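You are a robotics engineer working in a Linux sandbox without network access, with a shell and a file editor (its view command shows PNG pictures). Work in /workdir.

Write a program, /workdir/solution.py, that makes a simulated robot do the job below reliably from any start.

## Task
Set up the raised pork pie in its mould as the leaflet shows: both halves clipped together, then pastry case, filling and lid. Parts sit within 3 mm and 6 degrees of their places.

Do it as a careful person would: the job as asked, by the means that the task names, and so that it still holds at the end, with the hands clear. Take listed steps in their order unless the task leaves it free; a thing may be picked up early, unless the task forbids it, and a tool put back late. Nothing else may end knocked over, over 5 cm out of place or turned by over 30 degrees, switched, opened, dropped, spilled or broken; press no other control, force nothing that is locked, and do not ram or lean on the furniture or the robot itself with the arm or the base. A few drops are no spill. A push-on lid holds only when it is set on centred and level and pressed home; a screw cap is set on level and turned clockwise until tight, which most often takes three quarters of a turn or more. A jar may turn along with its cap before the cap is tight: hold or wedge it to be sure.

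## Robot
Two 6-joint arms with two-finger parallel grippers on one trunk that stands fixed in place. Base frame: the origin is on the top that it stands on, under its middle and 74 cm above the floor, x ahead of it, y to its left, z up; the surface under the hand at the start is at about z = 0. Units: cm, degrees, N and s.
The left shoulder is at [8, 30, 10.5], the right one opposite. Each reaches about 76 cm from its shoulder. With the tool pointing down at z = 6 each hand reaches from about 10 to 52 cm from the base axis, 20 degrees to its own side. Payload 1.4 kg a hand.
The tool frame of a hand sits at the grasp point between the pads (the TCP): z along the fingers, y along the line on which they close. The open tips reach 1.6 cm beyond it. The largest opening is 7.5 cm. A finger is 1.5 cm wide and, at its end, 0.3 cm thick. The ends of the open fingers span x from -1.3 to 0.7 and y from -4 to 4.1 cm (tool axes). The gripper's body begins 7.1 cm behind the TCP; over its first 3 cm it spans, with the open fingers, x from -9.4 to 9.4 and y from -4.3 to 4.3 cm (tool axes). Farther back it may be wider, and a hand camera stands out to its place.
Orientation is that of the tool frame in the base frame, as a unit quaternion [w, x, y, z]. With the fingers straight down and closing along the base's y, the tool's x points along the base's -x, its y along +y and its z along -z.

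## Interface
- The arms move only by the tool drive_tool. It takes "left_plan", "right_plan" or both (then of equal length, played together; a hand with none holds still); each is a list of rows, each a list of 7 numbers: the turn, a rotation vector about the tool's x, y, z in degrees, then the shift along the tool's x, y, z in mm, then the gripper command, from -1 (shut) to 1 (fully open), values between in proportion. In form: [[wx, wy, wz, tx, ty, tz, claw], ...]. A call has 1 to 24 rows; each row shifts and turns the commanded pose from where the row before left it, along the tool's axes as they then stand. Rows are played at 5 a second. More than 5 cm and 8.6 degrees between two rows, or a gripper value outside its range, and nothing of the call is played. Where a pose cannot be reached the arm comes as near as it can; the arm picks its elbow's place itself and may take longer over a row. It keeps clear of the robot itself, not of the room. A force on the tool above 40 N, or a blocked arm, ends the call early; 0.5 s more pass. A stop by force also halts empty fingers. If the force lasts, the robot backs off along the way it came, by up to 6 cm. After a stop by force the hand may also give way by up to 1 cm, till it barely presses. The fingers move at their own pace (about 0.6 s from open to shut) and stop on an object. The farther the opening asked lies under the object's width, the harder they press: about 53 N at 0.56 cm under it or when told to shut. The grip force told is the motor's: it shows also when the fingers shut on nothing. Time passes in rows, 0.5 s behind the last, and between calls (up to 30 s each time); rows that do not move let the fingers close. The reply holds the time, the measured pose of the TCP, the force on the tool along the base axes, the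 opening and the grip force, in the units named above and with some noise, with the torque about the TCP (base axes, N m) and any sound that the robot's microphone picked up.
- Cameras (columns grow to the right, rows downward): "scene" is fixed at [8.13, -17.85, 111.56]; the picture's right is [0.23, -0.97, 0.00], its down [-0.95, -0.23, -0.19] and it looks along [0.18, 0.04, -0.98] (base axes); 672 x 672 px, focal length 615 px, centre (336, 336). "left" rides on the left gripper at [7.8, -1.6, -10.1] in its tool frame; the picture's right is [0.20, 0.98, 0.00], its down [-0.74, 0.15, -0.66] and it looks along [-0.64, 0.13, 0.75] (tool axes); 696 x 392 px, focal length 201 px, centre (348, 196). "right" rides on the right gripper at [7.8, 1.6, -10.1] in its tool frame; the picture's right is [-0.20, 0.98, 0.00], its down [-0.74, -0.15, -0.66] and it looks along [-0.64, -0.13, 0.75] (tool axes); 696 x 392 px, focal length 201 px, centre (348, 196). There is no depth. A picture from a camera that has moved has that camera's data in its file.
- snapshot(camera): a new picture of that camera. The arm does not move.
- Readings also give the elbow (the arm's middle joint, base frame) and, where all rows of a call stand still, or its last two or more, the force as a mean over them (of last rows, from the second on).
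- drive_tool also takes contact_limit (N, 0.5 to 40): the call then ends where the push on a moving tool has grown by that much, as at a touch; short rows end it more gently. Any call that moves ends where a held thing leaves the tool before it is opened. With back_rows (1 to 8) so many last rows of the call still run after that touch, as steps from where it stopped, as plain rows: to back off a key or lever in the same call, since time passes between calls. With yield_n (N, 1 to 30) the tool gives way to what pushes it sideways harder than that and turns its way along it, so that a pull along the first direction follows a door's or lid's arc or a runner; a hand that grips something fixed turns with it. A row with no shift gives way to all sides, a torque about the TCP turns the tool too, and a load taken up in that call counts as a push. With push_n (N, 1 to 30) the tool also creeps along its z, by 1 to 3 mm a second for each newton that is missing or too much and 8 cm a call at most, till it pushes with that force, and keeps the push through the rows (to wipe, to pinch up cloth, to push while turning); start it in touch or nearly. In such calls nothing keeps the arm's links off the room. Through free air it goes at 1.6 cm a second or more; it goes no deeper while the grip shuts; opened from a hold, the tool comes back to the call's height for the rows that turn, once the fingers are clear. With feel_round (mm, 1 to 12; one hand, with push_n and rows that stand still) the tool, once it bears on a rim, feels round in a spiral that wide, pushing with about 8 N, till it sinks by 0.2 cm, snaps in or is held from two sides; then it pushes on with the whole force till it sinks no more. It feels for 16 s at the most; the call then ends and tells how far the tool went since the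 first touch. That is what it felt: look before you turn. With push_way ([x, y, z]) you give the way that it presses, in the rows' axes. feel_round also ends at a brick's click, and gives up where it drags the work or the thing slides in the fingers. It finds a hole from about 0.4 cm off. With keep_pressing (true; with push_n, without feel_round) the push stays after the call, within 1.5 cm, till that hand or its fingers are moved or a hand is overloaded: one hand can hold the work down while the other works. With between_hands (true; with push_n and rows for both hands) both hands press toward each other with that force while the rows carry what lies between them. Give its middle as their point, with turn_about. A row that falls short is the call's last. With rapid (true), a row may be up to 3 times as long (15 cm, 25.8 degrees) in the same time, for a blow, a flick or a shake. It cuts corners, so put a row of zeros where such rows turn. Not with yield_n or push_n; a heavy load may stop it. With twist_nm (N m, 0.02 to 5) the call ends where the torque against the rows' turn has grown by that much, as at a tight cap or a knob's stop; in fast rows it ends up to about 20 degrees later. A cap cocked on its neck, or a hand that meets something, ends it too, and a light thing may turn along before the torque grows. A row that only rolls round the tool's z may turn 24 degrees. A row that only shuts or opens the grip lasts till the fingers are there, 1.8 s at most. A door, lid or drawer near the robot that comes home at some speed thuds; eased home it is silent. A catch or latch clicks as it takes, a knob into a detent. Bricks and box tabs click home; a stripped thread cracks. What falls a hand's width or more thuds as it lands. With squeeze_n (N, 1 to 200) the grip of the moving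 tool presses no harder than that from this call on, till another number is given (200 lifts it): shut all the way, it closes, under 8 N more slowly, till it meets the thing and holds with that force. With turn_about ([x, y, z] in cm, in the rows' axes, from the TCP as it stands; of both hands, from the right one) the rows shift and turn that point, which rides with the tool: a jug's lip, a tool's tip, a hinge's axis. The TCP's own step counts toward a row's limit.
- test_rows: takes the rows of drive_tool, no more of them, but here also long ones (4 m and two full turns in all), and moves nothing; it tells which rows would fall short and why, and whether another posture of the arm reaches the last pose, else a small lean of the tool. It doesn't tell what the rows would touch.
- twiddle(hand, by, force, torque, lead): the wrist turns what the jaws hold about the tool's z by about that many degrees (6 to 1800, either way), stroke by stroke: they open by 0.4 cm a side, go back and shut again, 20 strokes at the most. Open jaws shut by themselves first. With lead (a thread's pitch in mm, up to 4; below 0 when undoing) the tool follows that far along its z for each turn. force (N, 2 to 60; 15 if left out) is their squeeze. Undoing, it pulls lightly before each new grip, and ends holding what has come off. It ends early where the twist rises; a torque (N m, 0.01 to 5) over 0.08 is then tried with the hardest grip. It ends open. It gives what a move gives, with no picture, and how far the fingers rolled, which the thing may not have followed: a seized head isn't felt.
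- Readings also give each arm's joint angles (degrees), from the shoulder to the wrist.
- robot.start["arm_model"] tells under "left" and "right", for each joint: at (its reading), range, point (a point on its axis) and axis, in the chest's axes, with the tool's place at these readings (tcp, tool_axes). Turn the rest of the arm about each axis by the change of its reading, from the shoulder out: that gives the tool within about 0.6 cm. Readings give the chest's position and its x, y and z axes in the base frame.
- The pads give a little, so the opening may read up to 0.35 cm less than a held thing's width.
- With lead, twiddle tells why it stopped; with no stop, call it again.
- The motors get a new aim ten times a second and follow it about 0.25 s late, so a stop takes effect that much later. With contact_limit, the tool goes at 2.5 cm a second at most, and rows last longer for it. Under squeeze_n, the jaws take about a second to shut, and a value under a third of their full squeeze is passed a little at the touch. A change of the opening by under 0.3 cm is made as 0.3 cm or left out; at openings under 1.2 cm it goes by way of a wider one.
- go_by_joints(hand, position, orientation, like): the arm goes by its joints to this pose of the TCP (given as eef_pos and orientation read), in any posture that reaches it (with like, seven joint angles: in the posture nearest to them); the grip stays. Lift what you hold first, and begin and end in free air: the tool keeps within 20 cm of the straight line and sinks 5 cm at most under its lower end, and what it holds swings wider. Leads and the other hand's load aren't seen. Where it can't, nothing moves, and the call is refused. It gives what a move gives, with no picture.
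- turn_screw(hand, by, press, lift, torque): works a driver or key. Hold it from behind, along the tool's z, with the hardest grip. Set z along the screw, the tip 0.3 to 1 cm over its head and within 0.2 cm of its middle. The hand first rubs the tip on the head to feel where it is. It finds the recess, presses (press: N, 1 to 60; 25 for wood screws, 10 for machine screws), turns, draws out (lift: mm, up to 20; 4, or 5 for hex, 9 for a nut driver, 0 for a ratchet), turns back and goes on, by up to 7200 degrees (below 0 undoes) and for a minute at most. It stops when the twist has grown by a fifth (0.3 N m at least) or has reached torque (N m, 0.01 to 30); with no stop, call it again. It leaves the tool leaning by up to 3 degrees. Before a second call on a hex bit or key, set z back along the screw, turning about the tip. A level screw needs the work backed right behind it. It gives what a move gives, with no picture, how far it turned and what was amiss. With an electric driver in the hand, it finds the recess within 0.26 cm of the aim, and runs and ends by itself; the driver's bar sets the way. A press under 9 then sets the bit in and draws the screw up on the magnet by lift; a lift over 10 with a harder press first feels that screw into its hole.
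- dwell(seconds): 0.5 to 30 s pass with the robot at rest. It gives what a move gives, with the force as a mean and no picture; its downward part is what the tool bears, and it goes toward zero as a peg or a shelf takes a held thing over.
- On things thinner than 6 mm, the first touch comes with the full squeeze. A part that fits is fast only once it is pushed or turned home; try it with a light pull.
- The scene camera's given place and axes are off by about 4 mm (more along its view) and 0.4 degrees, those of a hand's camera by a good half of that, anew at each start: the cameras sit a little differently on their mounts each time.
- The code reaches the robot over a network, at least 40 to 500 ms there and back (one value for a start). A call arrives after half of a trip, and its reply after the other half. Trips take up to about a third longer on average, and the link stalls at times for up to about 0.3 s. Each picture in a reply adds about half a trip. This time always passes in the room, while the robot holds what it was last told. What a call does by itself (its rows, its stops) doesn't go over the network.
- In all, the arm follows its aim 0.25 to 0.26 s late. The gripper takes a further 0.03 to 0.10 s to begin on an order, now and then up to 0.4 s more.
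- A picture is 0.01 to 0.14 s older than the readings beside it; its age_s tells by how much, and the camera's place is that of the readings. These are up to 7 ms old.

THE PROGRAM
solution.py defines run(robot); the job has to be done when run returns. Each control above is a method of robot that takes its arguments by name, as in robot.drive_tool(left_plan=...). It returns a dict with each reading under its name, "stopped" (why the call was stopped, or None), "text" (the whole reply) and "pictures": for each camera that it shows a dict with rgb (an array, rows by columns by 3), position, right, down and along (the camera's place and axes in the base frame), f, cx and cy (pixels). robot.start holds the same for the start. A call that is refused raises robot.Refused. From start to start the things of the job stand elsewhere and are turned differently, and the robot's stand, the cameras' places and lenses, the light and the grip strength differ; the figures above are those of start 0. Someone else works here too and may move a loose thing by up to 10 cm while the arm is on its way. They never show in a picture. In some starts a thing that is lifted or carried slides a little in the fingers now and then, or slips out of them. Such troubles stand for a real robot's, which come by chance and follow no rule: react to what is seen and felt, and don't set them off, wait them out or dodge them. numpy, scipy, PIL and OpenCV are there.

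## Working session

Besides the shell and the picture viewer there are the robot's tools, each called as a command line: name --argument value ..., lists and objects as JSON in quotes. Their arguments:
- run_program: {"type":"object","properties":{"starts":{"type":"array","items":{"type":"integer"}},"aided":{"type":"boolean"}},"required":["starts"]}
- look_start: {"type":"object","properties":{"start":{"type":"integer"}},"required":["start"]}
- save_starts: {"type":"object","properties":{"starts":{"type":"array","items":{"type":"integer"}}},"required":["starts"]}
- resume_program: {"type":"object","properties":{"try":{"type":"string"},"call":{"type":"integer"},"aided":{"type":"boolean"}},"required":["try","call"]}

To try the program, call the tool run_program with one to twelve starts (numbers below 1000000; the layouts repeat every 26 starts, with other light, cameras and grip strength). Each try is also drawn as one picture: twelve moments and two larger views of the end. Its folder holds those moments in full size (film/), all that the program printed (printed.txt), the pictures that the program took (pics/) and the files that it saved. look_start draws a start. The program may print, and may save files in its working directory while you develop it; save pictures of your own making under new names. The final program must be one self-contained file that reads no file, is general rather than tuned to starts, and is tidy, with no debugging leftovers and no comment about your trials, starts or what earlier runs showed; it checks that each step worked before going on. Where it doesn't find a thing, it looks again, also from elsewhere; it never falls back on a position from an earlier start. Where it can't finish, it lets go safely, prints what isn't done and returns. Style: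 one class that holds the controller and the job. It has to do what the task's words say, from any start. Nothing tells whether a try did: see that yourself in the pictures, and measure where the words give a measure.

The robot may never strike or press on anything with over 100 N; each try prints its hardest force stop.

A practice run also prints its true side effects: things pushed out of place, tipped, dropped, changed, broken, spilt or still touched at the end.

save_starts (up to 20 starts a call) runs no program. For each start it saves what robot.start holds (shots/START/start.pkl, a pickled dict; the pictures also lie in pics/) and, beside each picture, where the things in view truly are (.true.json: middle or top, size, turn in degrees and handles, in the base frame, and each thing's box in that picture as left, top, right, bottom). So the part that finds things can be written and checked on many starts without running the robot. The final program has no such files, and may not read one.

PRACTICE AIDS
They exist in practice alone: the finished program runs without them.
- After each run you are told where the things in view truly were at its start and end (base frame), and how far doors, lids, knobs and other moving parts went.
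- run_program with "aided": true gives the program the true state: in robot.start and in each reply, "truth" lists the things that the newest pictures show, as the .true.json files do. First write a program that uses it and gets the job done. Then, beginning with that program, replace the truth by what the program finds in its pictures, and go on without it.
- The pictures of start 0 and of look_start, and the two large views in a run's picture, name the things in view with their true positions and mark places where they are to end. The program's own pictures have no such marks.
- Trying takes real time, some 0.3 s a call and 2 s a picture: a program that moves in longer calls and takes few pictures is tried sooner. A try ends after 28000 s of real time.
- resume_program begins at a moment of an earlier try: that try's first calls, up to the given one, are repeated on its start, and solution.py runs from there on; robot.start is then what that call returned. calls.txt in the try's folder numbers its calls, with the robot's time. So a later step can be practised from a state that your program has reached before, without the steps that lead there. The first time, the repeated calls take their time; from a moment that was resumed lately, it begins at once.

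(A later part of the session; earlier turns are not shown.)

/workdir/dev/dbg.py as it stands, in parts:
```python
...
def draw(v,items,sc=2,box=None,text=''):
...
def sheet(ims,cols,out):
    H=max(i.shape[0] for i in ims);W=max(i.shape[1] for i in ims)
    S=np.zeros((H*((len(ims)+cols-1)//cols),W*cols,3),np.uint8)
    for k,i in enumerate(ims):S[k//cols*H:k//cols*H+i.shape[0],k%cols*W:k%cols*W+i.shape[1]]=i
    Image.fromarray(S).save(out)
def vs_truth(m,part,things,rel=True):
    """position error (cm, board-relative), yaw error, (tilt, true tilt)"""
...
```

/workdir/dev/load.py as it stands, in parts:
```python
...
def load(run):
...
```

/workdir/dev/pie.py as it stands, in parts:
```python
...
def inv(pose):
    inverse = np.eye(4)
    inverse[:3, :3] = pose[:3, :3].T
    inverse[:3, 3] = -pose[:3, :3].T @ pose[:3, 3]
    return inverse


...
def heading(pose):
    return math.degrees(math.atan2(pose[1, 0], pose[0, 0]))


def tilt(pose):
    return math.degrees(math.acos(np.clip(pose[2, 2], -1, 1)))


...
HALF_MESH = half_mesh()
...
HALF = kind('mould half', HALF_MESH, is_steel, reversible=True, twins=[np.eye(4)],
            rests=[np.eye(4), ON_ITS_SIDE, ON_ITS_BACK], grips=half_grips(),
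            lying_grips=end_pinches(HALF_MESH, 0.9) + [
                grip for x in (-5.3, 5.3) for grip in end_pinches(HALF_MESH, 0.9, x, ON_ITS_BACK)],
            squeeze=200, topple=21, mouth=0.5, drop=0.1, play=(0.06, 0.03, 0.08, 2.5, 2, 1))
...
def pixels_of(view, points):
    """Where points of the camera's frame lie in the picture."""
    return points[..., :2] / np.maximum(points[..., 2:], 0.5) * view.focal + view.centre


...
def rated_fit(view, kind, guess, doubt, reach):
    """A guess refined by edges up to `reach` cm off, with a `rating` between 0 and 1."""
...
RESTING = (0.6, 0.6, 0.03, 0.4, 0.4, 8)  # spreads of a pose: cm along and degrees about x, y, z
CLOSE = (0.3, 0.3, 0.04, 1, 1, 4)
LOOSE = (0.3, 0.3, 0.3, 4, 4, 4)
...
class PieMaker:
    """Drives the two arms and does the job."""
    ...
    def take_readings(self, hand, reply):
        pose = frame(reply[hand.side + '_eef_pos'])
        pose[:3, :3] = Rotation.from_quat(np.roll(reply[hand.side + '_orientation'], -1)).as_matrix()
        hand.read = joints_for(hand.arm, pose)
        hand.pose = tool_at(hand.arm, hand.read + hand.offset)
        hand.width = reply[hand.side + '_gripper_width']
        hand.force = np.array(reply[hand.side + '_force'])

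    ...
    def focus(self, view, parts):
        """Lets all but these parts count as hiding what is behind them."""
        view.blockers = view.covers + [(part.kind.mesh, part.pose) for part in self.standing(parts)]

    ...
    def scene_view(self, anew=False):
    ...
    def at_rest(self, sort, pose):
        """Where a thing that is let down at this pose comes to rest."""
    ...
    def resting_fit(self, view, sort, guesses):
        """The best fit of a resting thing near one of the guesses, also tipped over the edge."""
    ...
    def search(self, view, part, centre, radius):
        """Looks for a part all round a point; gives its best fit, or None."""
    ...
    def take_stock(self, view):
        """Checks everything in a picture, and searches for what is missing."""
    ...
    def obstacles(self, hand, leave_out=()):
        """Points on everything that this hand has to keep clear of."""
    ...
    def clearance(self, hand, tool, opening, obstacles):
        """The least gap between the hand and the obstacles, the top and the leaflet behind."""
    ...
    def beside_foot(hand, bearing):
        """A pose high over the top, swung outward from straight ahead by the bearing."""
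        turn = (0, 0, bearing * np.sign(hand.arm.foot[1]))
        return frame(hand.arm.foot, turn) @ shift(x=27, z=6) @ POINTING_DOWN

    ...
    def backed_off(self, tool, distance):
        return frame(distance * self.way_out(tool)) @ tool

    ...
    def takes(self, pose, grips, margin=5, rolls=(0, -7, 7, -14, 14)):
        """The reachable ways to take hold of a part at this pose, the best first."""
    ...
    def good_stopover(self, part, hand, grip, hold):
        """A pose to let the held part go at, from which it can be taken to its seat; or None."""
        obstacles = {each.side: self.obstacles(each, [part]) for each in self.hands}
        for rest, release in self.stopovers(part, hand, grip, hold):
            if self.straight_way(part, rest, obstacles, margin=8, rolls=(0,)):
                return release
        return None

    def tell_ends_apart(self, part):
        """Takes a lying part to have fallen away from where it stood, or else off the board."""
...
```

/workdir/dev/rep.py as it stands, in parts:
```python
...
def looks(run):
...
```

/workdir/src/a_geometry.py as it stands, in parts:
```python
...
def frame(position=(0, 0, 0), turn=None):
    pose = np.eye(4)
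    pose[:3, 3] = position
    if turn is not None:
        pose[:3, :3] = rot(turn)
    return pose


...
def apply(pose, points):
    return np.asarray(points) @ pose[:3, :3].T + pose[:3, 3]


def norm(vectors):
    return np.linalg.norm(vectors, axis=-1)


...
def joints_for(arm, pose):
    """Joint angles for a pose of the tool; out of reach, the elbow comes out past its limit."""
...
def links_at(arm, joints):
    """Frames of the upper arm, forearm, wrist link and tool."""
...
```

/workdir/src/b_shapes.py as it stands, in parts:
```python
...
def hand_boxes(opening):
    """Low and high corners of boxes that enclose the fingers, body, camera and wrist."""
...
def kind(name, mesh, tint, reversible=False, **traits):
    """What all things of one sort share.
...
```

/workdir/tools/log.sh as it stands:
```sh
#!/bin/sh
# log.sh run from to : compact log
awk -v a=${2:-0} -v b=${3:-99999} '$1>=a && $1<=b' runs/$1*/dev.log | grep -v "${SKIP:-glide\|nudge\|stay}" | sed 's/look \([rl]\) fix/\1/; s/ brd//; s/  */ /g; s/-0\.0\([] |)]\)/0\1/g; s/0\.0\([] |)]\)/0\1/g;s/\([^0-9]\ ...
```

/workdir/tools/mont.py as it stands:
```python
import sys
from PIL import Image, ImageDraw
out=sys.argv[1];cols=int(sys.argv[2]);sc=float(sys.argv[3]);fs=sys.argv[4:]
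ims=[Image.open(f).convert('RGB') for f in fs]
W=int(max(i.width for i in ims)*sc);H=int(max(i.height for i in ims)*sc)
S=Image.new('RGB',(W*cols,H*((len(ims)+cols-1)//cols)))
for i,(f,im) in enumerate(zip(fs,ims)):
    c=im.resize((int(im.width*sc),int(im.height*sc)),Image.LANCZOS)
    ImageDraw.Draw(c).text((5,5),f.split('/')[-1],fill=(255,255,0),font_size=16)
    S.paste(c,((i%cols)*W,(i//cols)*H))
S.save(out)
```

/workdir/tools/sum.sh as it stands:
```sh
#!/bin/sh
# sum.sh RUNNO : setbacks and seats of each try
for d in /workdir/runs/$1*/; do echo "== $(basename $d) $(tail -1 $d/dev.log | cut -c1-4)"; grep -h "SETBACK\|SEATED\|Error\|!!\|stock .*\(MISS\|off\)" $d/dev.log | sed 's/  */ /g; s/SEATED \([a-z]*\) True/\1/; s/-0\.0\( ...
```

```bash
cd /workdir && W=180 tools/log.sh 024_start1/ 0 60 2>/dev/null; W=180 SKIP='glide\|nudge\|stay'; awk '$1<=60' runs/024_start1/dev.log | grep -v "$SKIP" | cut -c1-180
```

```text
  7  stock half off (array([ -8.11, -21.03,  -0.75]), 18.630158672222535, (90, 21)) half off (array([ 0.78, -0.58,  0.  ]), 0.6740831758882848, (0, 0)) clip off (array([ 0.86, -0.6
  7  take half left 0.8 [-0.44 3.98 2.60|-89.8 -7.9 7.9] aside [-67.   7. 113.  51.   3.  18.]
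 11  look l fix 1.19 brd 0.81
 11  SETBACK the mould half is not where it was
 15  stock half off (array([ 7.49,  2.63, -1.5 ]), -8.44706034282865, (0, 0)) half off (array([ 0.78, -0.58,  0.  ]), 0.6740831758882848, (0, 0)) clip off (array([ 0.86, -0.61, -0.
 15  take half left 5.4 [1.87 2.93 4.58|43.0 -5.4 160.5]  [-29.  34.  80.  44.  21.  41.]
 20  look l fix 0.31 brd 0.83
 20  SETBACK the mould half is not where it was
 26  stock half off (array([ 7.65, 11.24, -1.5 ]), -7.635882065924363, (0, 0)) half off (array([ 0.78, -0.58,  0.  ]), 0.6740831758882848, (0, 0)) clip off (array([ 0.86, -0.61, -0
 26  take half left 9.8 [3.76 1.98 4.50|0.0 0.0 149.7]  [-26.  41.  67.  72.  -0.  64.]
 31  look l fix 0.19 brd 0.83
 31  SETBACK the mould half is not where it was
 37  stock half off (array([ 7.5 , 13.83, -1.5 ]), -23.549404257811403, (0, 0)) half off (array([ 0.78, -0.58,  0.  ]), 0.6740831758882848, (0, 0)) clip off (array([ 0.86, -0.61, -
 37  take half NONE
 41  look l fix 0.14 brd 0.81
 41  SETBACK the mould half is not where it was
 46  stock half MISSING half off (array([ 0.78, -0.58,  0.  ]), 0.6740831758882848, (0, 0)) clip off (array([ 0.86, -0.61, -0.  ]), 0.6228450952242781, (0, 0)) clip off (array([ 0.
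 49  stock half MISSING half off (array([ 0.78, -0.58,  0.  ]), 0.6740831758882848, (0, 0)) clip off (array([ 0.86, -0.61, -0.  ]), 0.6228450952242781, (0, 0)) clip off (array([ 0.
 50  look r fix 0.00 brd 0.00
 52  stock half off (array([ 4.06, -9.3 , -1.56]), -45.13503789514721, (110, 0))
 52  take half NONE
 55  look r fix 0.78 brd 0.82
 55  inspect half 0.40 [10.17 15.41 4.47|-97.9 -46.1 98.4] e(2.8 -9.9 -0.9 -127 90/0)
 55  take half NONE
 55  SETBACK the mould half cannot be reached
 60  stock half MISSING half off (array([ 0.78, -0.58,  0.  ]), 0.6740831758882848, (0, 0)) clip off (array([ 0.86, -0.61, -0.  ]), 0.6228450952242781, (0, 0)) clip off (array([ 0.
```

```bash
cd /workdir && python3 tools/mont.py /tmp/m.png 2 0.6 runs/024_start1/ov/007.jpg runs/024_start2/ov/007.jpg
```

```text
(no output)
```

View /tmp/m.png

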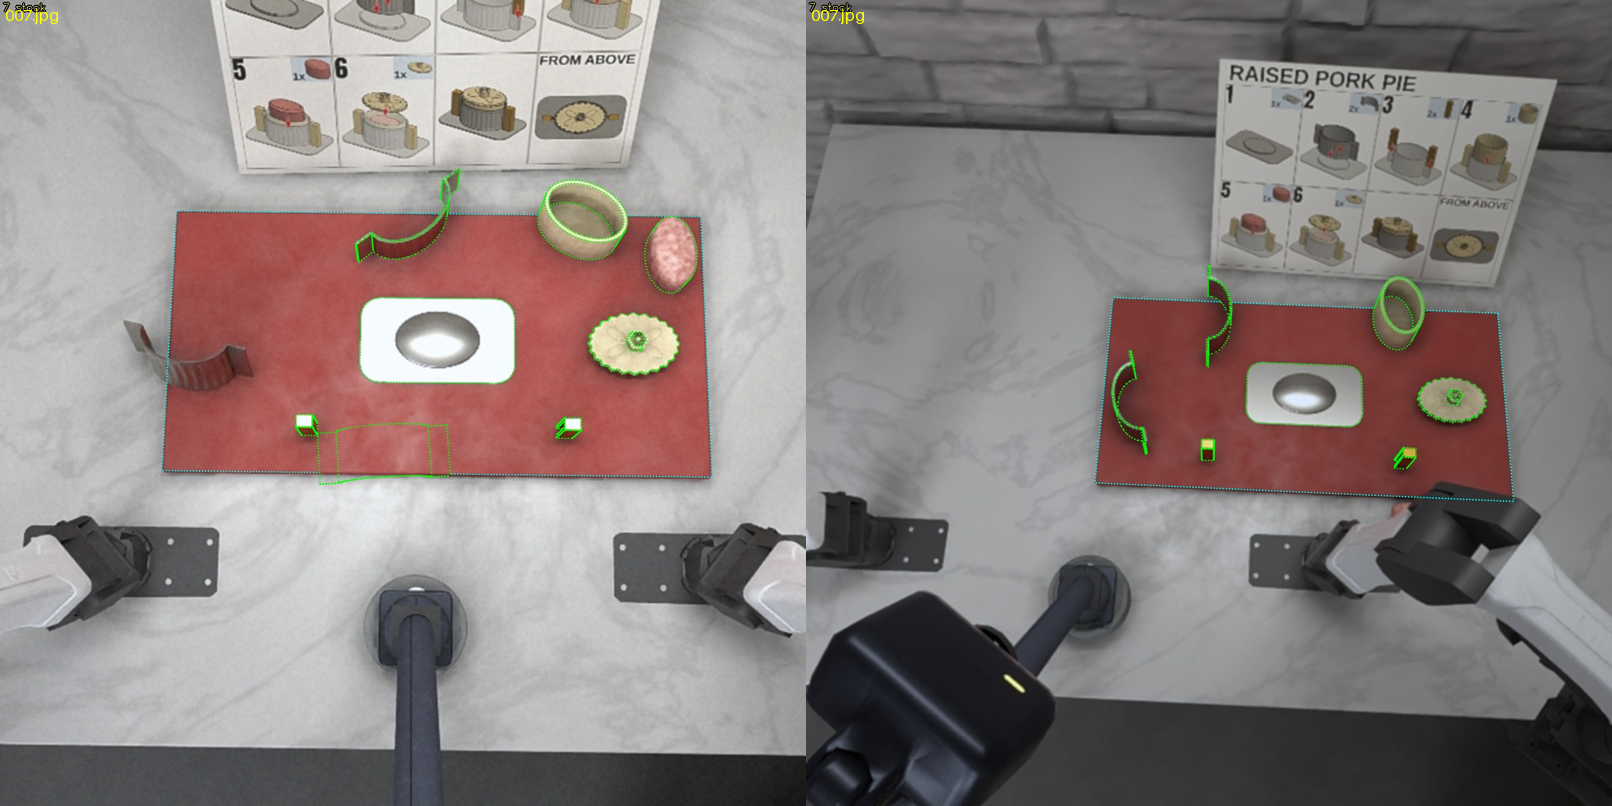

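```bash
cd /workdir && cat dev/t_scene.py dev/rep.py; awk '$1>=222 && $1<=276' runs/024_start2/dev.log | grep -v "nudge\|stay" | cut -c1-180
```

```text
import sys,pickle,json,time
from dbg import *
class Fake:
    def __init__(s,st):s.start=st
    def snapshot(s,camera):return s.start
for s in map(int,sys.argv[1:]):
    st=pickle.load(open(f'../shots/{s}/start.pkl','rb'));th=json.load(open(f'../shots/{s}/pics/000_scene.true.json'))['things']
    m=PieMaker(Fake(st));t=time.time()
    try:v=m.scene_view()
    except Setback as e:print(s,e);continue
    m.take_stock(v);out=[];good=[]
    for p in [m.base]+m.parts:
        n=p.kind.name.split()[1]
        if p.pose is None:out.append(n+' MISSING');continue
        m.focus(v,[p]);r=rated_fit(v,p.kind,p.pose,RESTING,.3).rating;e=vs_truth(m,p,th);good.append('%.2f'%r)
        if e and (norm(e[0])>.9 or abs(e[1])>8 or abs(e[2][0]-e[2][1])>9):out.append(f'{n} {e[0]} {e[1]:.0f} {e[2]} r{r:.2f}')
    print(s,'%.0fs'%(time.time()-t),' '.join(good),'|','; '.join(out),flush=True)
    q=pixels_of(v,apply(inv(v.pose)@m.board,oblong(-38,38,-22,18,0)));lo=np.maximum(q.min(0),0);hi=q.max(0)
    im=draw(v,[(BOARD,m.board,(0,255,255))]+[(p.kind.mesh,p.pose) for p in m.standing()],2,(*lo,*hi),str(s));cv2.imwrite(f'/tmp/sc_{s}.png',im[...,::-1])
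"""replay helper: world(run) -> iterate looks with a PieMaker set to the recorded state"""
import sys,pickle,glob
from dbg import *
class Fake:
    def __init__(s,st):s.start=st
KK={k.name.split()[1]:k for k in(BASE,HALF,CLIP,CASE,FILLING,LID)}
def looks(run):
    d=glob.glob(f'/workdir/runs/{run}*')[0];st,calls=pickle.load(open(d+'/calls.pkl','rb'));m=PieMaker(Fake(st))
    for s in pickle.load(open(d+'/states.pkl','rb')):
        r=calls[s['call']-1][2]
        if s['side'] not in r.get('pictures',{}):continue
        h=[h for h in m.hands if h.side==s['side']][0];m.board=s['board'];todo=list(s['parts'])
        for o in m.hands:o.part=None
        for p in [m.base]+m.parts:
            e=next((e for e in todo if e[0]==p.kind.name.split()[1]),None);p.pose,p.placed=None,False
            if e:p.pose,p.placed=e[1:];todo=[x for x in todo if x is not e]
        h.pose,h.width,h.mount=s['tool'],s['width'],inv(s['tool'])@s['cam'];h.read=joints_for(h.arm,h.pose);h.offset=np.zeros(6)
        v=view_of(r['pictures'][s['side']],m.gains[s['side']]);v.pose=s['cam'];v.covers=v.blockers=[]
        v.riders=[(a,inv(h.mount)@b) for a,b in m.hand_covers(h)]
        if s['held']:
            k=KK[s['held'][0]];h.part=next(p for p in m.parts if p.kind is k and p.pose is None);h.hold=inv(h.pose)@s['held'][1];h.grasp=s['grasp'];h.mesh=k.mesh;h.sunk=h.bumped=False
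        yield s['call'],m,h,v,r.get('truth'),s
222  stock filling MISSING
224   glide r 2 [ 23. -51.  20.] miss [-0.02  0.14  0.11]
225  stock filling MISSING
226  look r fix 1.21 brd 0.88
227   glide r 1 [ 33. -30.  20.] miss [-0.1   0.06  0.06]
228  stock filling MISSING
229  look r fix 0.85 brd 0.90
230   glide r 1 [23. -9. 20.] miss [-0.07 -0.09 -0.37]
231  stock
231  take filling NONE
233   glide r 1 [ 14. -48.  12.] miss [-0.14 -0.2   0.24]
234  look r fix 1.34 brd 0.79
234  inspect filling 0.61 [15.23 -15.32 2.27|90.0 -1.1 -1.1] e(0.0 -0.1 -0.0 -0 90/90)
234  take filling NONE
234  SETBACK the pork filling cannot be reached
235   glide r 1 [ 14. -47.  16.] miss [ 0.05 -0.02 -0.05]
237   glide r 2 [-11. -51.  16.] miss [ 0.2  -0.12  0.04]
238  stock filling MISSING
240   glide r 2 [ 23. -51.  20.] miss [-0.09  0.26  0.06]
241  stock filling MISSING
242  look r fix 0.37 brd 0.88
243   glide r 1 [ 33. -30.  20.] miss [-0.18 -0.15 -0.41]
244  stock filling MISSING
245  look r fix 1.00 brd 0.90
246   glide r 1 [23. -9. 20.] miss [-0.19 -0.09 -0.49]
247  stock filling MISSING
248  look r fix 0.96 brd 0.89
250   glide r 2 [-11. -51.  16.] miss [ 0.13 -0.19  0.3 ]
251   glide l 2 [23. 51. 20.] miss [0.2  0.01 0.04]
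252  stock filling MISSING
253  look l fix 0.00 brd 0.00
254   glide l 1 [33. 30. 20.] miss [-0.34  0.24 -0.23]
255  stock filling MISSING
256  look l fix 0.53 brd 0.76
257   glide l 1 [23.  9. 20.] miss [-0.19 -0.11  0.07]
258  stock filling MISSING
259  look l fix 0.50 brd 0.82
259  SETBACK the pork filling is not in sight
261   glide l 2 [ 1. 57. 16.] miss [ 0.22 -0.13 -0.03]
262  stock filling MISSING
264   glide r 2 [ 23. -51.  20.] miss [ 0.31 -0.13  0.1 ]
265  stock filling MISSING
266  look r fix 1.35 brd 0.89
267   glide r 1 [ 33. -30.  20.] miss [-0.01 -0.2  -0.2 ]
268  stock filling MISSING
269  look r fix 0.82 brd 0.90
270   glide r 1 [23. -9. 20.] miss [ 0.1  -0.09 -0.18]
271  stock filling off (array([ 1.23, -1.2 ,  0.37]), -86.5255530123234, (90, 90))
271  take filling right 1.4 [-0.56 2.25 2.05|-89.8 -7.9 7.9] aside [-106.  -25.  147.   64.  -19.   70.]
274   glide r 2 [ 12. -43.  11.] miss [ 0.1  -0.2   0.24]
275  look r fix 1.49 brd 0.86
275  inspect filling 0.58 [15.24 -15.21 2.27|-1.6 -126.5 126.5] e(0.1 -0.1 -0.0 -0 90/90)
275  take filling NONE
275  SETBACK the pork filling cannot be reached
276   glide r 1 [ 13. -42.  15.] miss [ 0.06 -0.03  0.02]
```

```bash
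cd /workdir/dev && export OMP_NUM_THREADS=1 && cat > t_x.py <<'E'
from rep import *
for call,m,h,v,T,s in looks('024_start2'):
    if call!=234:continue
    for o in m.hands:
        o.pose=m.beside_foot(o,115);o.read=joints_for(o.arm,o.pose)
    p=m.parts[5];p.pose=m.board@frame((15.23,-15.32,2.27),(90,-1.1,-1.1));m.tell_ends_apart(p);print(p.pose, apply(p.pose,p.kind.centre))
    ob={h.side:m.obstacles(h,[p]) for h in m.hands}
    for t in m.takes(p.pose,FILLING.lying_grips,margin=2):
        tool=p.pose@t.on_part;hand=t.hand
        o=[]
        for up in (0,2.5):
            q=m.backed_off(tool,up);low,high=hand_boxes(t.grip.opening)
            upper=links_at(hand.arm,joints_for(hand.arm,q))[0];g=[]
            for link,length in ((upper,21),(frame(hand.arm.foot),-10.5)):
                axis=apply(inv(q)@link,np.linspace((0,0,0),length*UP,12));l,hh=hand_boxes(0)
                g+=list(norm(np.maximum(0,np.maximum(l[:2]-axis[:,None],axis[:,None]-hh[:2]))).min(0))
            o.append((round(m.clearance(hand,q,t.grip.opening,ob[hand.side]),2),np.round(g,1)))
        print(hand.side,'%.1f'%t.cost,tool[:3,2],tool[:3,0],joints_for(hand.arm,tool).round(),o,m.good_stopover(p,hand,t.grip,inv(t.grip.pose)) is not None)
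E
python3 t_x.py
```

```text
(no output)
```

```bash
cd /workdir/dev && export OMP_NUM_THREADS=1 && sed -i "s#runs/{run}\*')\[0\]#runs/{run}')+glob.glob(f'/workdir/runs/{run}*');d=d[0]#" rep.py && python3 t_x.py
```

```text
[[ -0.02  -0.    -1.    13.39]
 [ -1.     0.     0.02 -41.8 ]
 [ -0.     1.    -0.     2.27]
 [  0.     0.     0.     1.  ]] [ 11.44 -41.76   2.31]
right 1.1 [-0.   -0.17 -0.98] [ 0.02  0.98 -0.17] [-67. -33. 145.  59.   4.  24.] [(-1, array([6.7, 0.8, 8.5, 1.6])), (-1, array([7.3, 1.2, 9. , 2.3]))] True
right 1.5 [ 0. -0. -1.] [0.02 1.   0.  ] [-71. -22. 141.  62.  -0.  20.] [(-1, array([7.7, 1.2, 9.6, 2. ])), (-1, array([ 8.2,  1.5, 10. ,  3.9]))] True
right 1.8 [-0.01 -0.34 -0.94] [ 0.02  0.94 -0.34] [-61. -44. 149.  57.  10.  29.] [(-1, array([5.4, 0.6, 7.1, 1.6])), (-1, array([6.3, 0.8, 8. , 1.6]))] True
right 2.9 [ 0.    0.17 -0.98] [0.02 0.98 0.17] [-74. -12. 136.  65.  -3.  17.] [(-1, array([ 8.8,  1.5, 10.8,  3.8])), (-1, array([ 9.3,  2.1, 11.2,  5.9]))] True
right 3.6 [-0.01 -0.5  -0.87] [ 0.02  0.87 -0.5 ] [-51. -54. 153.  57.  19.  36.] [(-1, array([4. , 0.3, 5.4, 1.6])), (-1, array([5.2, 0.3, 6.7, 1.6]))] True
right 5.4 [ 0.01  0.34 -0.94] [0.02 0.94 0.34] [-76.  -2. 132.  69.  -5.  14.] [(-1, array([ 9.8,  2.1, 11.7,  5.7])), (np.float64(3.0), array([10. ,  2.6, 12.2,  7.7]))] True
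right 8.1 [-0.02 -0.71 -0.71] [ 0.02  0.71 -0.71] [-27. -64. 159.  62.  40.  56.] [(-1, array([1.7, 0. , 2.6, 1.6])), (-1, array([3.5, 0. , 4.2, 1.6]))] True
right 11.2 [-0.13 -0.34 -0.93] [-0.02 -0.94  0.34] [ -21.  -45.  156.   70.   21. -108.] [(-1, array([ 0.6, 10.5,  2.3, 11.5])), (-1, array([ 0.6, 11.4,  2.6, 12.3]))] True
right 30.3 [-0.25 -0.16 -0.96] [-0.02 -0.98  0.17] [ -29.  -33.  150.   71.   15. -115.] [(-1, array([ 1.5, 11.7,  3.4, 13. ])), (-1, array([ 2.8, 12.5,  4.5, 13.8]))] True
```

```bash
cd /workdir/dev && export OMP_NUM_THREADS=1 && cat > t_stock.py <<'E'
"""first full survey of recorded runs: t_stock.py RUN.."""
import sys,pickle,glob,time
from dbg import *
class Fake:
    def __init__(s,st,r):s.start=st;s.r=r
    def snapshot(s,camera):return s.r
def first(d):
    st,calls=pickle.load(open(d+'/calls.pkl','rb'));sc=[i for i,c in enumerate(calls) if c[1].get('camera')=='scene']
    i=sc[2];m=PieMaker(Fake(st,calls[i][2]));last=[c[2] for c in calls[:i] if c[0]=='drive_tool'][-1]
    for h in m.hands:m.take_readings(h,last)
    return m,m.scene_view(True),calls[i][2].get('truth')
if __name__=='__main__':
  for run in sys.argv[1:]:
   for d in sorted(glob.glob(f'/workdir/runs/{run}')):
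    m,v,th=first(d);t=time.time();m.take_stock(v);out=[];good=[]
    for p in [m.base]+m.parts:
        n=p.kind.name.split()[1]
        if p.pose is None:out.append(n+' MISSING');continue
        m.focus(v,[p]);r=rated_fit(v,p.kind,p.pose,RESTING,.3).rating;e=th and vs_truth(m,p,th);good.append('%.2f'%r)
        if e and (norm(e[0])>1.3 or abs(e[1])>8 or abs(e[2][0]-e[2][1])>9):out.append(f'{n} {e[0]} {e[1]:.0f} {e[2]} r{r:.2f}')
    print(d[14:],'%.0fs'%(time.time()-t),' '.join(good),'|','; '.join(out),flush=True)
E
cat > t_x.py <<'E'
from t_stock import *
import pie
m,v,th=first('/workdir/runs/024_start1');m.take_stock(v);p=m.parts[0];p.pose=None
print([t for t in th if 'half' in t['name'] or 'board' in t['name']])
old=pie.likely_poses
def lp(*a):
    g=old(*a)
    for q in g:
        f=m.resting_fit(v,HALF,[q]);print(apply(q,HALF.centre),'%.0f %.0f'%(heading(q),tilt(q)),'->',apply(f.pose,HALF.centre),'%.0f %.0f'%(heading(f.pose),tilt(f.pose)),'%.2f %.2f'%(f.rating,f.shown))
    return g
pie.likely_poses=lp
f=m.search(v,p,m.board[:3,3],44);print(f.rating)
f=m.search(v,p,np.array([26,24,0]),4);print(f.rating)
q=pixels_of(v,apply(inv(v.pose),[26,24,3]))
sheet([draw(v,[(HALF_MESH,f.pose)],5,(*(q-60),*(q+60))),draw(v,[],5,(*(q-60),*(q+60)))],2,'/tmp/m.png')
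E
python3 t_x.py
```

```text
[{'name': 'mould half', 'centre': [26.0, 23.8, 3.9], 'size': [13.2, 3.3, 5.2], 'yaw': 76.0, 'tilt': 21, 'foot_top_z': [0.0, 7.7]}, {'name': 'mould half', 'centre': [40.5, 0.3, 4.1], 'size': [13.2, 3.3, 5.2], 'yaw': 128.0, 'tilt': 0, 'foot_top_z': [1.5, 6.7]}]
[27.45 22.97  4.13] 80 0 -> [27.38 22.98  3.94] 83 24 0.27 1.00
[43.84 10.97  4.84] 85 59 -> [44.37 11.23  4.21] -89 7 0.21 1.00
[46.67  2.92  3.89] 119 18 -> [47.88  3.03  2.63] 118 0 0.30 1.00
[26.24 26.6   3.74] -101 12 -> [26.38 27.74  3.7 ] -98 10 0.28 1.00
[44.27  5.72  4.5 ] 90 53 -> [44.44  5.53  4.23] -89 33 0.22 1.00
[46.63 13.8   3.9 ] 109 21 -> [47.86 14.12  2.63] 104 0 0.29 1.00
[46.64 11.37  3.89] 119 18 -> [47.81 11.57  2.63] 119 0 0.31 1.00
[17.64  2.79  3.29] 90 90 -> [17.78  2.97  3.29] 89 90 0.30 1.00
0.3133126657990273
[28.   23.39  4.13] 70 0 -> [27.64 23.22  3.86] 68 18 0.27 1.00
[26.24 27.    3.74] -101 12 -> [26.19 27.11  3.73] -98 12 0.29 1.00
[27.45 21.77  4.13] 100 0 -> [27.48 21.91  4.13] 96 0 0.32 1.00
[24.66 20.95  4.13] 90 0 -> [24.7  21.17  4.13] 87 0 0.28 1.00
0.3173428900310783
```

View /tmp/m.png

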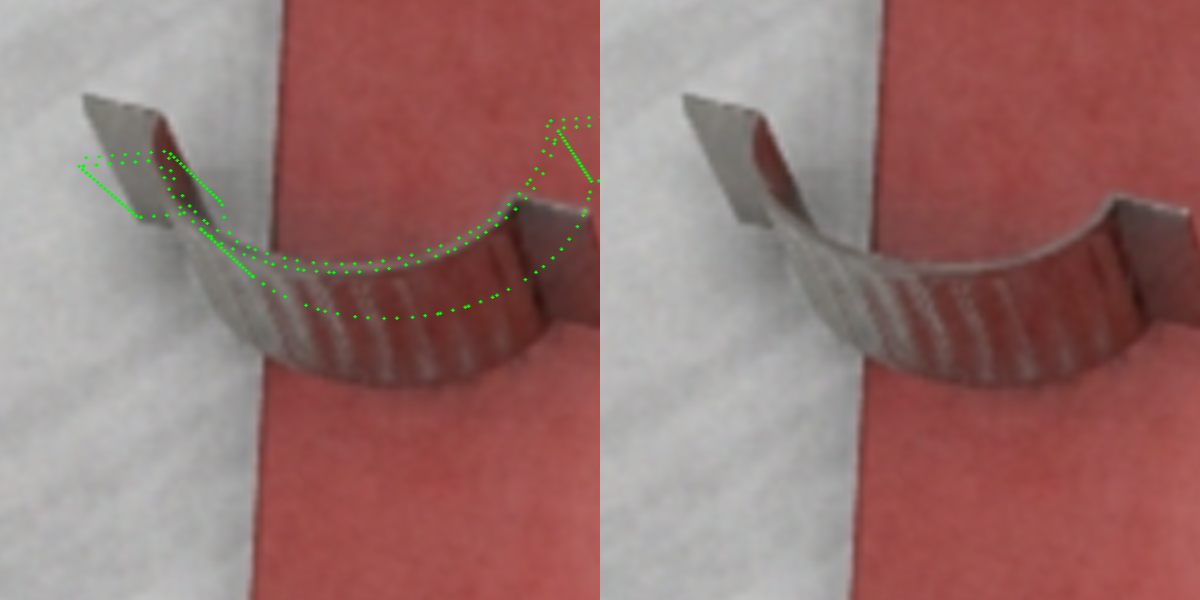

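```bash
cd /workdir/dev && export OMP_NUM_THREADS=1 && cat > t_x.py <<'E'
from t_stock import *
import pie
m,v,th=first('/workdir/runs/024_start1');m.take_stock(v);p=m.parts[0];p.pose=None;m.focus(v,[p])
ims=[];q=pixels_of(v,apply(inv(v.pose),[26,23,3]))
res=[]
for dx in np.arange(-1,1.1,.5):
  for dy in np.arange(-1,1.1,.5):
    for yaw in (70,76,82):
        g=m.at_rest(HALF,frame((26.8+dx,23.2+dy,0),(0,0,yaw))@frame(-HALF.mesh.middle))
        f=rated_fit(v,HALF,g,CLOSE,.35);res.append((f.rating,dx,dy,yaw,tilt(g),f))
res.sort(key=lambda r:-r[0])
for r in res[:6]:print(np.round(r[:5],2),apply(r[5].pose,HALF.mesh.middle),heading(r[5].pose),tilt(r[5].pose))
f=res[0][5];ims.append(draw(v,[(HALF_MESH,f.pose)],5,(*(q-60),*(q+60))))
for k in range(3):
    f=rated_fit(v,HALF,f.pose,LOOSE,.6);print(f.rating,apply(f.pose,HALF.mesh.middle),heading(f.pose),tilt(f.pose),f.pose[:3,2],m.at_rest(HALF,f.pose)[:3,2])
ims.append(draw(v,[(HALF_MESH,f.pose)],5,(*(q-60),*(q+60))))
sheet(ims,2,'/tmp/m.png')
E
python3 t_x.py; python3 t_stock.py '02[2-4]_*'
```

```text
[ 0.6   0.    0.   76.   19.31] [26.71 23.17  3.82] 76.14026047240053 20.458666949152764
[ 0.6   0.    0.   70.   19.31] [26.7  23.17  3.82] 76.04700113811106 20.427257251617885
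[ 0.58 -0.5   0.   76.   19.31] [26.67 23.16  3.82] 75.94212906606049 20.153252590791592
[ 0.45  0.5   0.   76.   19.31] [26.95 23.27  3.82] 76.25646932578353 19.680909897472194
[ 0.43  0.    0.5  70.   18.24] [26.66 23.41  3.8 ] 72.81826125271044 18.352399803238974
[ 0.43  0.5   0.5  76.   18.36] [26.99 23.29  3.8 ] 76.28547240587257 18.651116851332745
0.6131339663941102 [26.68 23.15  3.88] 76.10833188838407 20.92932574992357 [0.35 0.05 0.93] [0.33 0.06 0.94]
0.6189616795237891 [26.66 23.14  3.95] 76.09458979511408 20.975117812436316 [0.35 0.05 0.93] [0.33 0.06 0.94]
0.6149665724987338 [26.65 23.13  4.01] 76.02259850376001 21.013876603993232 [0.36 0.05 0.93] [0.34 0.05 0.94]
022_start0 22s 0.89 0.60 0.61 0.58 0.58 0.69 0.60 0.73 | 
022_start24 23s 0.90 0.71 0.74 0.70 0.58 0.74 0.55 0.74 | 
022_start8 21s 0.76 0.63 0.70 0.56 0.52 0.78 0.51 0.73 | filling [-0.25  0.16  0.07] 16 (23, 23) r0.51
023_start16 21s 0.91 0.65 0.65 0.65 0.55 0.74 0.61 0.72 | 
023_start2 21s 0.86 0.58 0.58 0.80 0.68 0.64 | clip MISSING; filling MISSING
023_start21 17s 0.88 0.58 0.62 0.57 0.51 0.71 0.52 0.72 | 
024_start1 17s 0.84 0.31 0.66 0.64 0.55 0.69 0.53 0.69 | half [ 7.45 11.3  -1.5 ] -9 (0, 0) r0.31
024_start16 16s 0.91 0.65 0.65 0.64 0.55 0.74 0.61 0.71 | 
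024_start2 17s 0.86 0.58 0.58 0.79 0.61 0.68 0.65 | filling MISSING
024_start21 17s 0.88 0.58 0.62 0.54 0.51 0.71 0.52 0.72 | 
```

View /tmp/m.png

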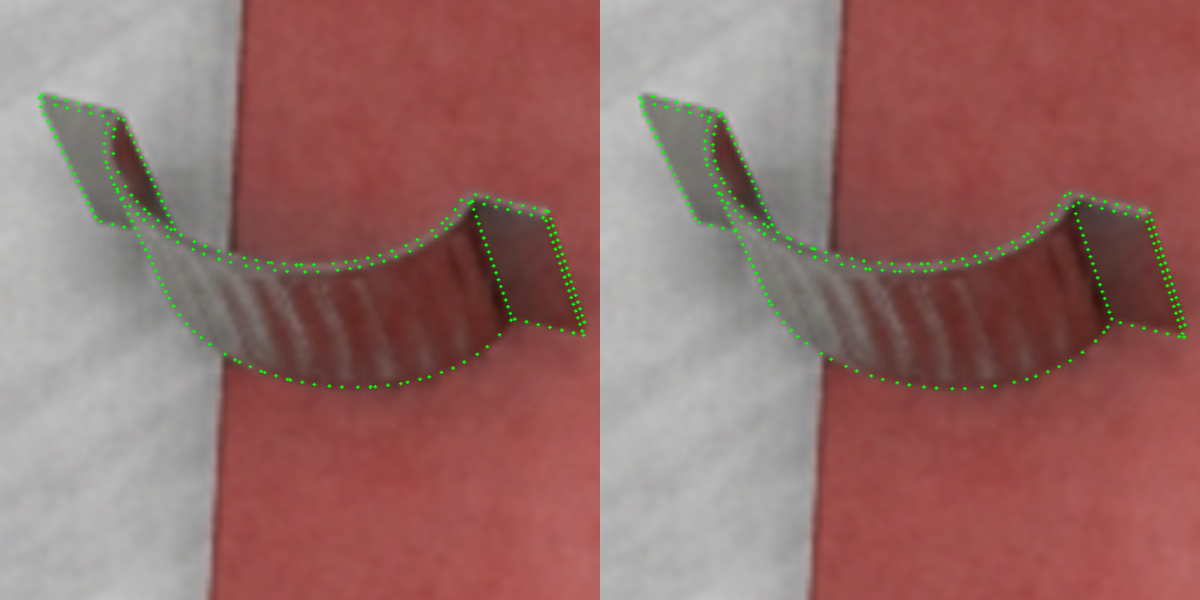

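```bash
cd /workdir && tools/sum.sh 024_start21 | cut -c1-200; awk '$1>=300 && $1<=336' runs/024_start21/dev.log | grep -v "stay" | sed 's/SLID[^]]*]//; s/ half.*//' | cut -c1-180; grep -h "SEATED filling" runs/0*/dev.log | sed 's/hal(.*cli([^)]*)//' | cut -c1-170
```

```text
== 024_start21 363 
 7 stock half off (([-.91, -.13, .56]), -.32903064221972045, (92, 90))
 67 half s.51 .19 .8 [.08 -.16 .30|0 0 -179.2] T (.1 -.05 0 1/0)
104 half s.40 .06 .7 [.08 .03 .30|.1 -.2 .7] T (0 -.15 0 1/0) (-.1 -.05 0 1/0)
141 clip s.45 .02 .1 [6.13 .01 .30|0 0 .1] T (-.05 0 0 0/0)
205 clip s.55 .07 0 [-6.20 .05 .30|0 0 180] T (-.05 0 0 0/0) (-.15 .1 0 -1/0)
257 case s.63 .08 2.2 [-.07 -.01 .70|.3 .2 -177.8] T (-.1 0 0 2/0)
321 filling s.47 .27 2.3 [.25 .09 1.20|0 0 -177.7] T (.4 .1 .1 3/0)
360 lid s.48 .06 1.7 [.06 .00 5.60|0 0 1.7] TRUE hal(0 .05 0 0/0) hal(.1 .15 0 1/0) cli(.05 .1 0 1/0) cli(-.15 .1 0 -1/0) cas(.2 .1 0 2/0) fil(.4 .1 .1 3/0) lid(.1 0 .1 2/0)
300  look r fix 0.07 brd 0.81 held 0.38 at [-18.18 -1.86 2.72|-1.0 -0.8 107.5] e(-0.3 0.0 0.0 -2 1/0) Fz-0.9 
304   glide r 4 [33. -7. 14.] miss [-0.28 -0.18 -0.07]
305  look r fix 1.12 brd 0.88 held 0.38 at [-0.23 0.53 8.60|-2.8 1.5 -178.5] e(-0.1 0.3 -0.0 -2 2/3) Fz-2.1  base 0.72/0.4[0.03 -0.03 0.1]
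306   glide r 1 [33. -7. 14.] miss [-0.1  -0.04 -0.07]
307  look r fix 0.11 brd 0.87 held 0.35 at [0.08 -0.04 7.73|0.1 0.2 -178.8] e(-0.0 0.3 -0.1 -1 0/1) Fz-0.8  base 0.70/0.4[0.04 -0.03 -0.0]
308   glide r 1 [33. -7. 13.] miss [ 0.08  0.05 -0.12]
309  look r fix 0.09 brd 0.88 held 0.36 at [-0.08 0.15 6.75|-0.6 0.5 -179.5] e(-0.1 0.3 -0.1 -1 0/1) Fz-1.2  base 0.68/0.4[0.04 -0.02 0.0]
310   nudge J2 -0.26(-0.01) J4 0.22(+0.19)
311  look r fix 0.02 brd 0.87 held 0.35 at [-0.02 0.04 6.98|-0.8 0.5 -179.4] e(-0.1 0.3 -0.1 -1 1/1) Fz-0.9  base 0.73/0.4[0.06 -0.01 -0.0]
312   nudge J2 2.16(-0.43) J3 0.00(+0.20)
313  look r fix 0.02 brd 0.88 held 0.41 at [0.06 -0.06 5.86|1.0 -1.9 -179.4] e(-0.0 0.3 -0.1 -1 1/2) Fz-1.1  base 0.66/0.5[0.05 -0.02 0.2]
314   glide r 1 [33. -7. 10.] miss [ 0.08  0.14 -0.06]
315  look r fix 0.05 brd 0.89 held 0.32 at [-0.21 0.02 3.78|0.2 -0.6 -178.4] e(-0.1 0.4 -0.2 -1 0/5) Fz-0.4  base 0.66/0.4[0.05 -0.01 0.1]
316   nudge J2 -0.24(-0.30) J4 0.28(-0.20) J5 0.38(-0.22)
317   nudge J3 0.29(+0.06) J4 0.00(-0.19) J5 0.14(-0.02)
318  look r fix 0.08 brd 0.88 held 0.32 at [-0.00 0.08 3.98|0.1 0.5 -178.5] e(-0.0 0.3 -0.2 -1 0/4) Fz0.0  base 0.65/0.4[0.01 -0.03 0.1]
319  fingers 5.74 -> 5.7 0.0 N
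320   glide r 1 [34. -7. 14.] miss [0.17 0.11 0.04]
321  look r fix 0.06 brd 0.88 base 0.70/0.4[0.04 -0.00 -0.1] e(-0.0 -0.0 -0.1 -0 0/0)
321  SEATED filling True s0.47 0.27 2.3 [0.25 0.09 1.20|0.0 -0.0 -177.7] TRUE hal(0 0.05 0.0 0/0) hal(0.1 0.15 0.0 1/0) cli(0.05 0.1 0.0 1/0) cli(-0.15 0.1 0.0 -1/0) cas(0.2 0.1 0.
323   glide r 2 [  1. -57.  16.] miss [-0.11 -0.42  0.38]
324  stock
324  take lid right 2.0 [0.25 -0.43 3.18|10.5 -6.0 119.6]  [  7.   1. 119.  51.  -4. -23.]
326   glide r 2 [ 32. -27.  11.] miss [-0.08 -0.1  -0.11]
327  look r fix 0.65 brd 0.85
327  inspect lid 0.52 [19.97 -0.53 2.30|0.0 0.0 0.1] e(-0.0 0.0 0.0 0 0/0)
327  take lid right 2.0 [0.25 -0.43 3.18|10.5 -6.0 119.6]  [  7.   1. 119.  51.  -4. -23.]
328   glide r 1 [ 33. -27.   8.] miss [-0.12  0.03 -0.16]
329  look r fix 0.03 brd 0.84 lid 0.51/1.0[19.97 -0.53 0.0] e(-0.0 0.0 0.0 0 0/0)
330   glide r 1 [ 33. -27.   5.] miss [-0.06 -0.04 -0.07]
331  look r fix 0.13 brd 0.87 lid 0.48/0.9[19.93 -0.56 -0.1] e(-0.1 0.1 -0.0 -0 0/0)
332  look r fix 0.01 brd 0.86 lid 0.48/0.9[19.93 -0.55 -0.2] e(-0.1 0.1 -0.0 -0 0/0)
333  fingers 0 -> 1.71 3.1 N
334   glide r 1 [ 32. -27.   8.] miss [ 0.02  0.02 -0.08]
335  look r fix 0.12 brd 0.86 held 0.38 at [19.98 -0.39 3.73|0.6 -0.7 0.2] e(0.1 -0.1 -0.0 -1 1/1) Fz-0.2 
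237  SEATED filling True 0.43 1.9 [0.42 0.07 1.20|0.4 0.1 178.1] TRUE  cas(0.3 0.0 0.0 -2/0) fil(0.5 0.1 0.0 -2/0)
225  SEATED filling True 0.10 0.8 [-0.08 -0.06 1.20|0.1 0.1 -179.2] TRUE  cas(0.0 -0.1 0.0 2/0) fil(0.0 -0.1 0.0 1/0)
258  SEATED filling True s0.45 0.29 1.1 [0.19 0.21 1.20|0.0 0.0 1.1] TRUE  cas(0 0.1 0.0 1/0) fil(0.1 0.2 0.1 1/0)
321  SEATED filling True s0.47 0.27 2.3 [0.25 0.09 1.20|0.0 -0.0 -177.7] TRUE  cas(0.2 0.1 0.0 2/0) fil(0.4 0.1 0.1 3/0)
```

```bash
cd /workdir && for r in 024_start21 024_start16 022_start0; do echo == $r; awk '/take filling/{p=1} /SEATED filling/{p=0} p' runs/$r/dev.log | grep "look\|inspect\|fingers\|take" | sed 's/ base .*//; s/look \([rl]\) fix/\1/; s/ brd//; s/  */ /g; s/-0\.0\([] |)]\)/0\1/g; s/0\.0\([] |)]\)/0\1/g;s/\([^0-9]\)0\./\1./g; s/Fz[^ ]*//; s/SLID.\(-*\.00 \)*-*.00|0 0 0.//' | tail -17| cut -c1-130; done
```

```text
== 024_start21
289 r .07 .87
289 inspect filling .41 [-18.10 -1.91 1.50|0 0 108.0] e(-.3 0 0 -2 0/0)
289 take filling right 2.9 [-.49 .00 4.20|0 -20 0] [60. 42. 62. 61. 13. 40.]
291 r .38 .85 filling .35/1.0[-18.13 -1.91 107.6] e(-.3 0 0 -2 0/0)
293 r .46 .87 filling .36/1.0[-18.21 -1.95 106.7] e(-.3 .1 0 -3 0/0)
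297 r .10 .87 filling .40/1.0[-18.24 -1.95 105.4] e(-.3 .1 0 -5 0/0)
298 fingers 0 -> 4.41 5.5 N
300 r .07 .81 held .38 at [-18.18 -1.86 2.72|-1.0 -.8 107.5] e(-.3 0 0 -2 1/0)  
305 r 1.12 .88 held .38 at [-.23 .53 8.60|-2.8 1.5 -178.5] e(-.1 .3 0 -2 2/3)  
307 r .11 .87 held .35 at [.08 -.04 7.73|.1 .2 -178.8] e(0 .3 -.1 -1 0/1)  
309 r .09 .88 held .36 at [-.08 .15 6.75|-.6 .5 -179.5] e(-.1 .3 -.1 -1 0/1)  
311 r .02 .87 held .35 at [-.02 .04 6.98|-.8 .5 -179.4] e(-.1 .3 -.1 -1 1/1)  
313 r .02 .88 held .41 at [.06 -.06 5.86|1.0 -1.9 -179.4] e(0 .3 -.1 -1 1/2)  
315 r .05 .89 held .32 at [-.21 .02 3.78|.2 -.6 -178.4] e(-.1 .4 -.2 -1 0/5)  
318 r .08 .88 held .32 at [-.00 .08 3.98|.1 .5 -178.5] e(0 .3 -.2 -1 0/4)  
319 fingers 5.74 -> 5.7 0 N
321 r .06 .88
== 024_start16
227 take filling right 2.7 [-.54 .00 4.18|0 -10 0] [ 22. 26. 86. 58. -3. -17.]
230 r .21 .86
230 inspect filling .57 [-21.07 9.30 1.50|0 0 124.1] e(0 .1 0 1 0/0)
230 take filling right 2.7 [-.54 .00 4.18|0 -10 0] [ 21. 27. 85. 58. -2. -13.]
232 r .18 .89 filling .57/1.0[-21.02 9.29 123.0] e(0 0 0 0 0/0)
234 r .04 .89 filling .59/1.0[-21.03 9.30 123.0] e(0 0 0 -0 0/0)
237 r .02 .89 filling .57/1.0[-21.03 9.31 123.1] e(0 0 0 0 0/0)
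238 fingers 0 -> 4.47 3.5 N
240 r .15 .89 held .45 at [-20.96 9.18 2.37|-1.2 -.9 122.5] e(0 .1 -.1 -1 1/1)  
244 r .28 .88 held .58 at [-.50 -.12 7.61|-1.1 .8 .8] e(0 .1 0 -1 1/1)  
246 r .04 .89 held .60 at [-.19 .05 6.80|.8 -.2 .8] e(0 .1 0 -1 1/2)  
249 r .07 .89 held .60 at [.08 .08 6.80|.9 -.8 1.0] e(0 0 -.1 -1 1/2)  
251 r .04 .89 held .52 at [.04 -.08 5.90|-1.0 -.2 1.0] e(.1 .1 -.1 -1 1/0)  
253 r .00 .90 held .49 at [-.04 -.07 3.96|.6 -.3 .6] e(.1 0 0 -1 1/1)  
255 r .03 .89 held .50 at [-.04 .06 3.93|.7 -.2 1.0] e(.1 0 0 -1 1/1)  
256 fingers 5.74 -> 5.76 .1 N
258 r .07 .89
== 022_start0
190 fingers 4.8 -> 4.8 .5 N
195 take filling right 3.4 [-.49 .00 4.20|0 -20 0] [37. 32. 79. 49. -1. -3.]
198 r .46 .85
198 inspect filling .53 [-24.23 9.42 1.50|0 0 133.6] e(0 -.1 0 1 0/0)
198 take filling right 3.5 [-.49 .00 4.20|0 -20 0] [36. 33. 77. 50. -3. -7.]
200 r .21 .89 filling .56/1.0[-24.26 9.49 132.9] e(.1 0 0 -0 0/0)
202 r .05 .89 filling .60/1.0[-24.29 9.51 132.3] e(.1 0 0 -1 0/0)
206 r .05 .90 filling .64/1.0[-24.29 9.52 132.2] e(.1 0 0 -1 0/0)
207 fingers 0 -> 4.42 5.8 N
209 r .10 .89 held .52 at [-24.07 9.64 2.52|-.9 -.1 132.9] e(.3 0 -.1 0 1/1) 
212 r .50 .90 held .53 at [.60 .41 7.80|1.0 .8 -179.4] e(0 0 -.1 1 1/1) 
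214 r .12 .91 held .60 at [.17 .07 6.80|0 1.1 -179.5] e(.1 .1 0 1 1/0) 
218 r .05 .91 held .58 at [-.03 -.05 6.83|-.7 1.8 -179.4] e(0 0 0 -0 1/0) 
220 r .07 .91 held .61 at [-.05 -.14 5.64|-.5 -2.2 -179.5] e(0 0 0 -0 2/2) 
222 r .06 .91 held .69 at [.00 .04 3.76|-.3 -.2 -179.3] e(.1 0 0 -0 0/1) 
223 fingers 5.74 -> 5.7 0 N
225 r .02 .91
```

```bash
cd /workdir/dev && export OMP_NUM_THREADS=1 && cat > t_x.py <<'E'
from rep import *
ims=[]
for call,m,h,v,T,s in looks('024_start21'):
    if call not in(289,297,311,321):continue
    P=s['held'][1] if s['held'] else m.parts[5].pose
    q=pixels_of(v,apply(inv(v.pose)@P,FILLING.centre));b=(*(q-55),*(q+55))
    ims+=[draw(v,[(FILLING_MESH,P)],3.4,b,str(call)),draw(v,[],3.4,b)]
sheet(ims,4,'/tmp/m.png')
E
python3 t_x.py
```

```text
(no output)
```

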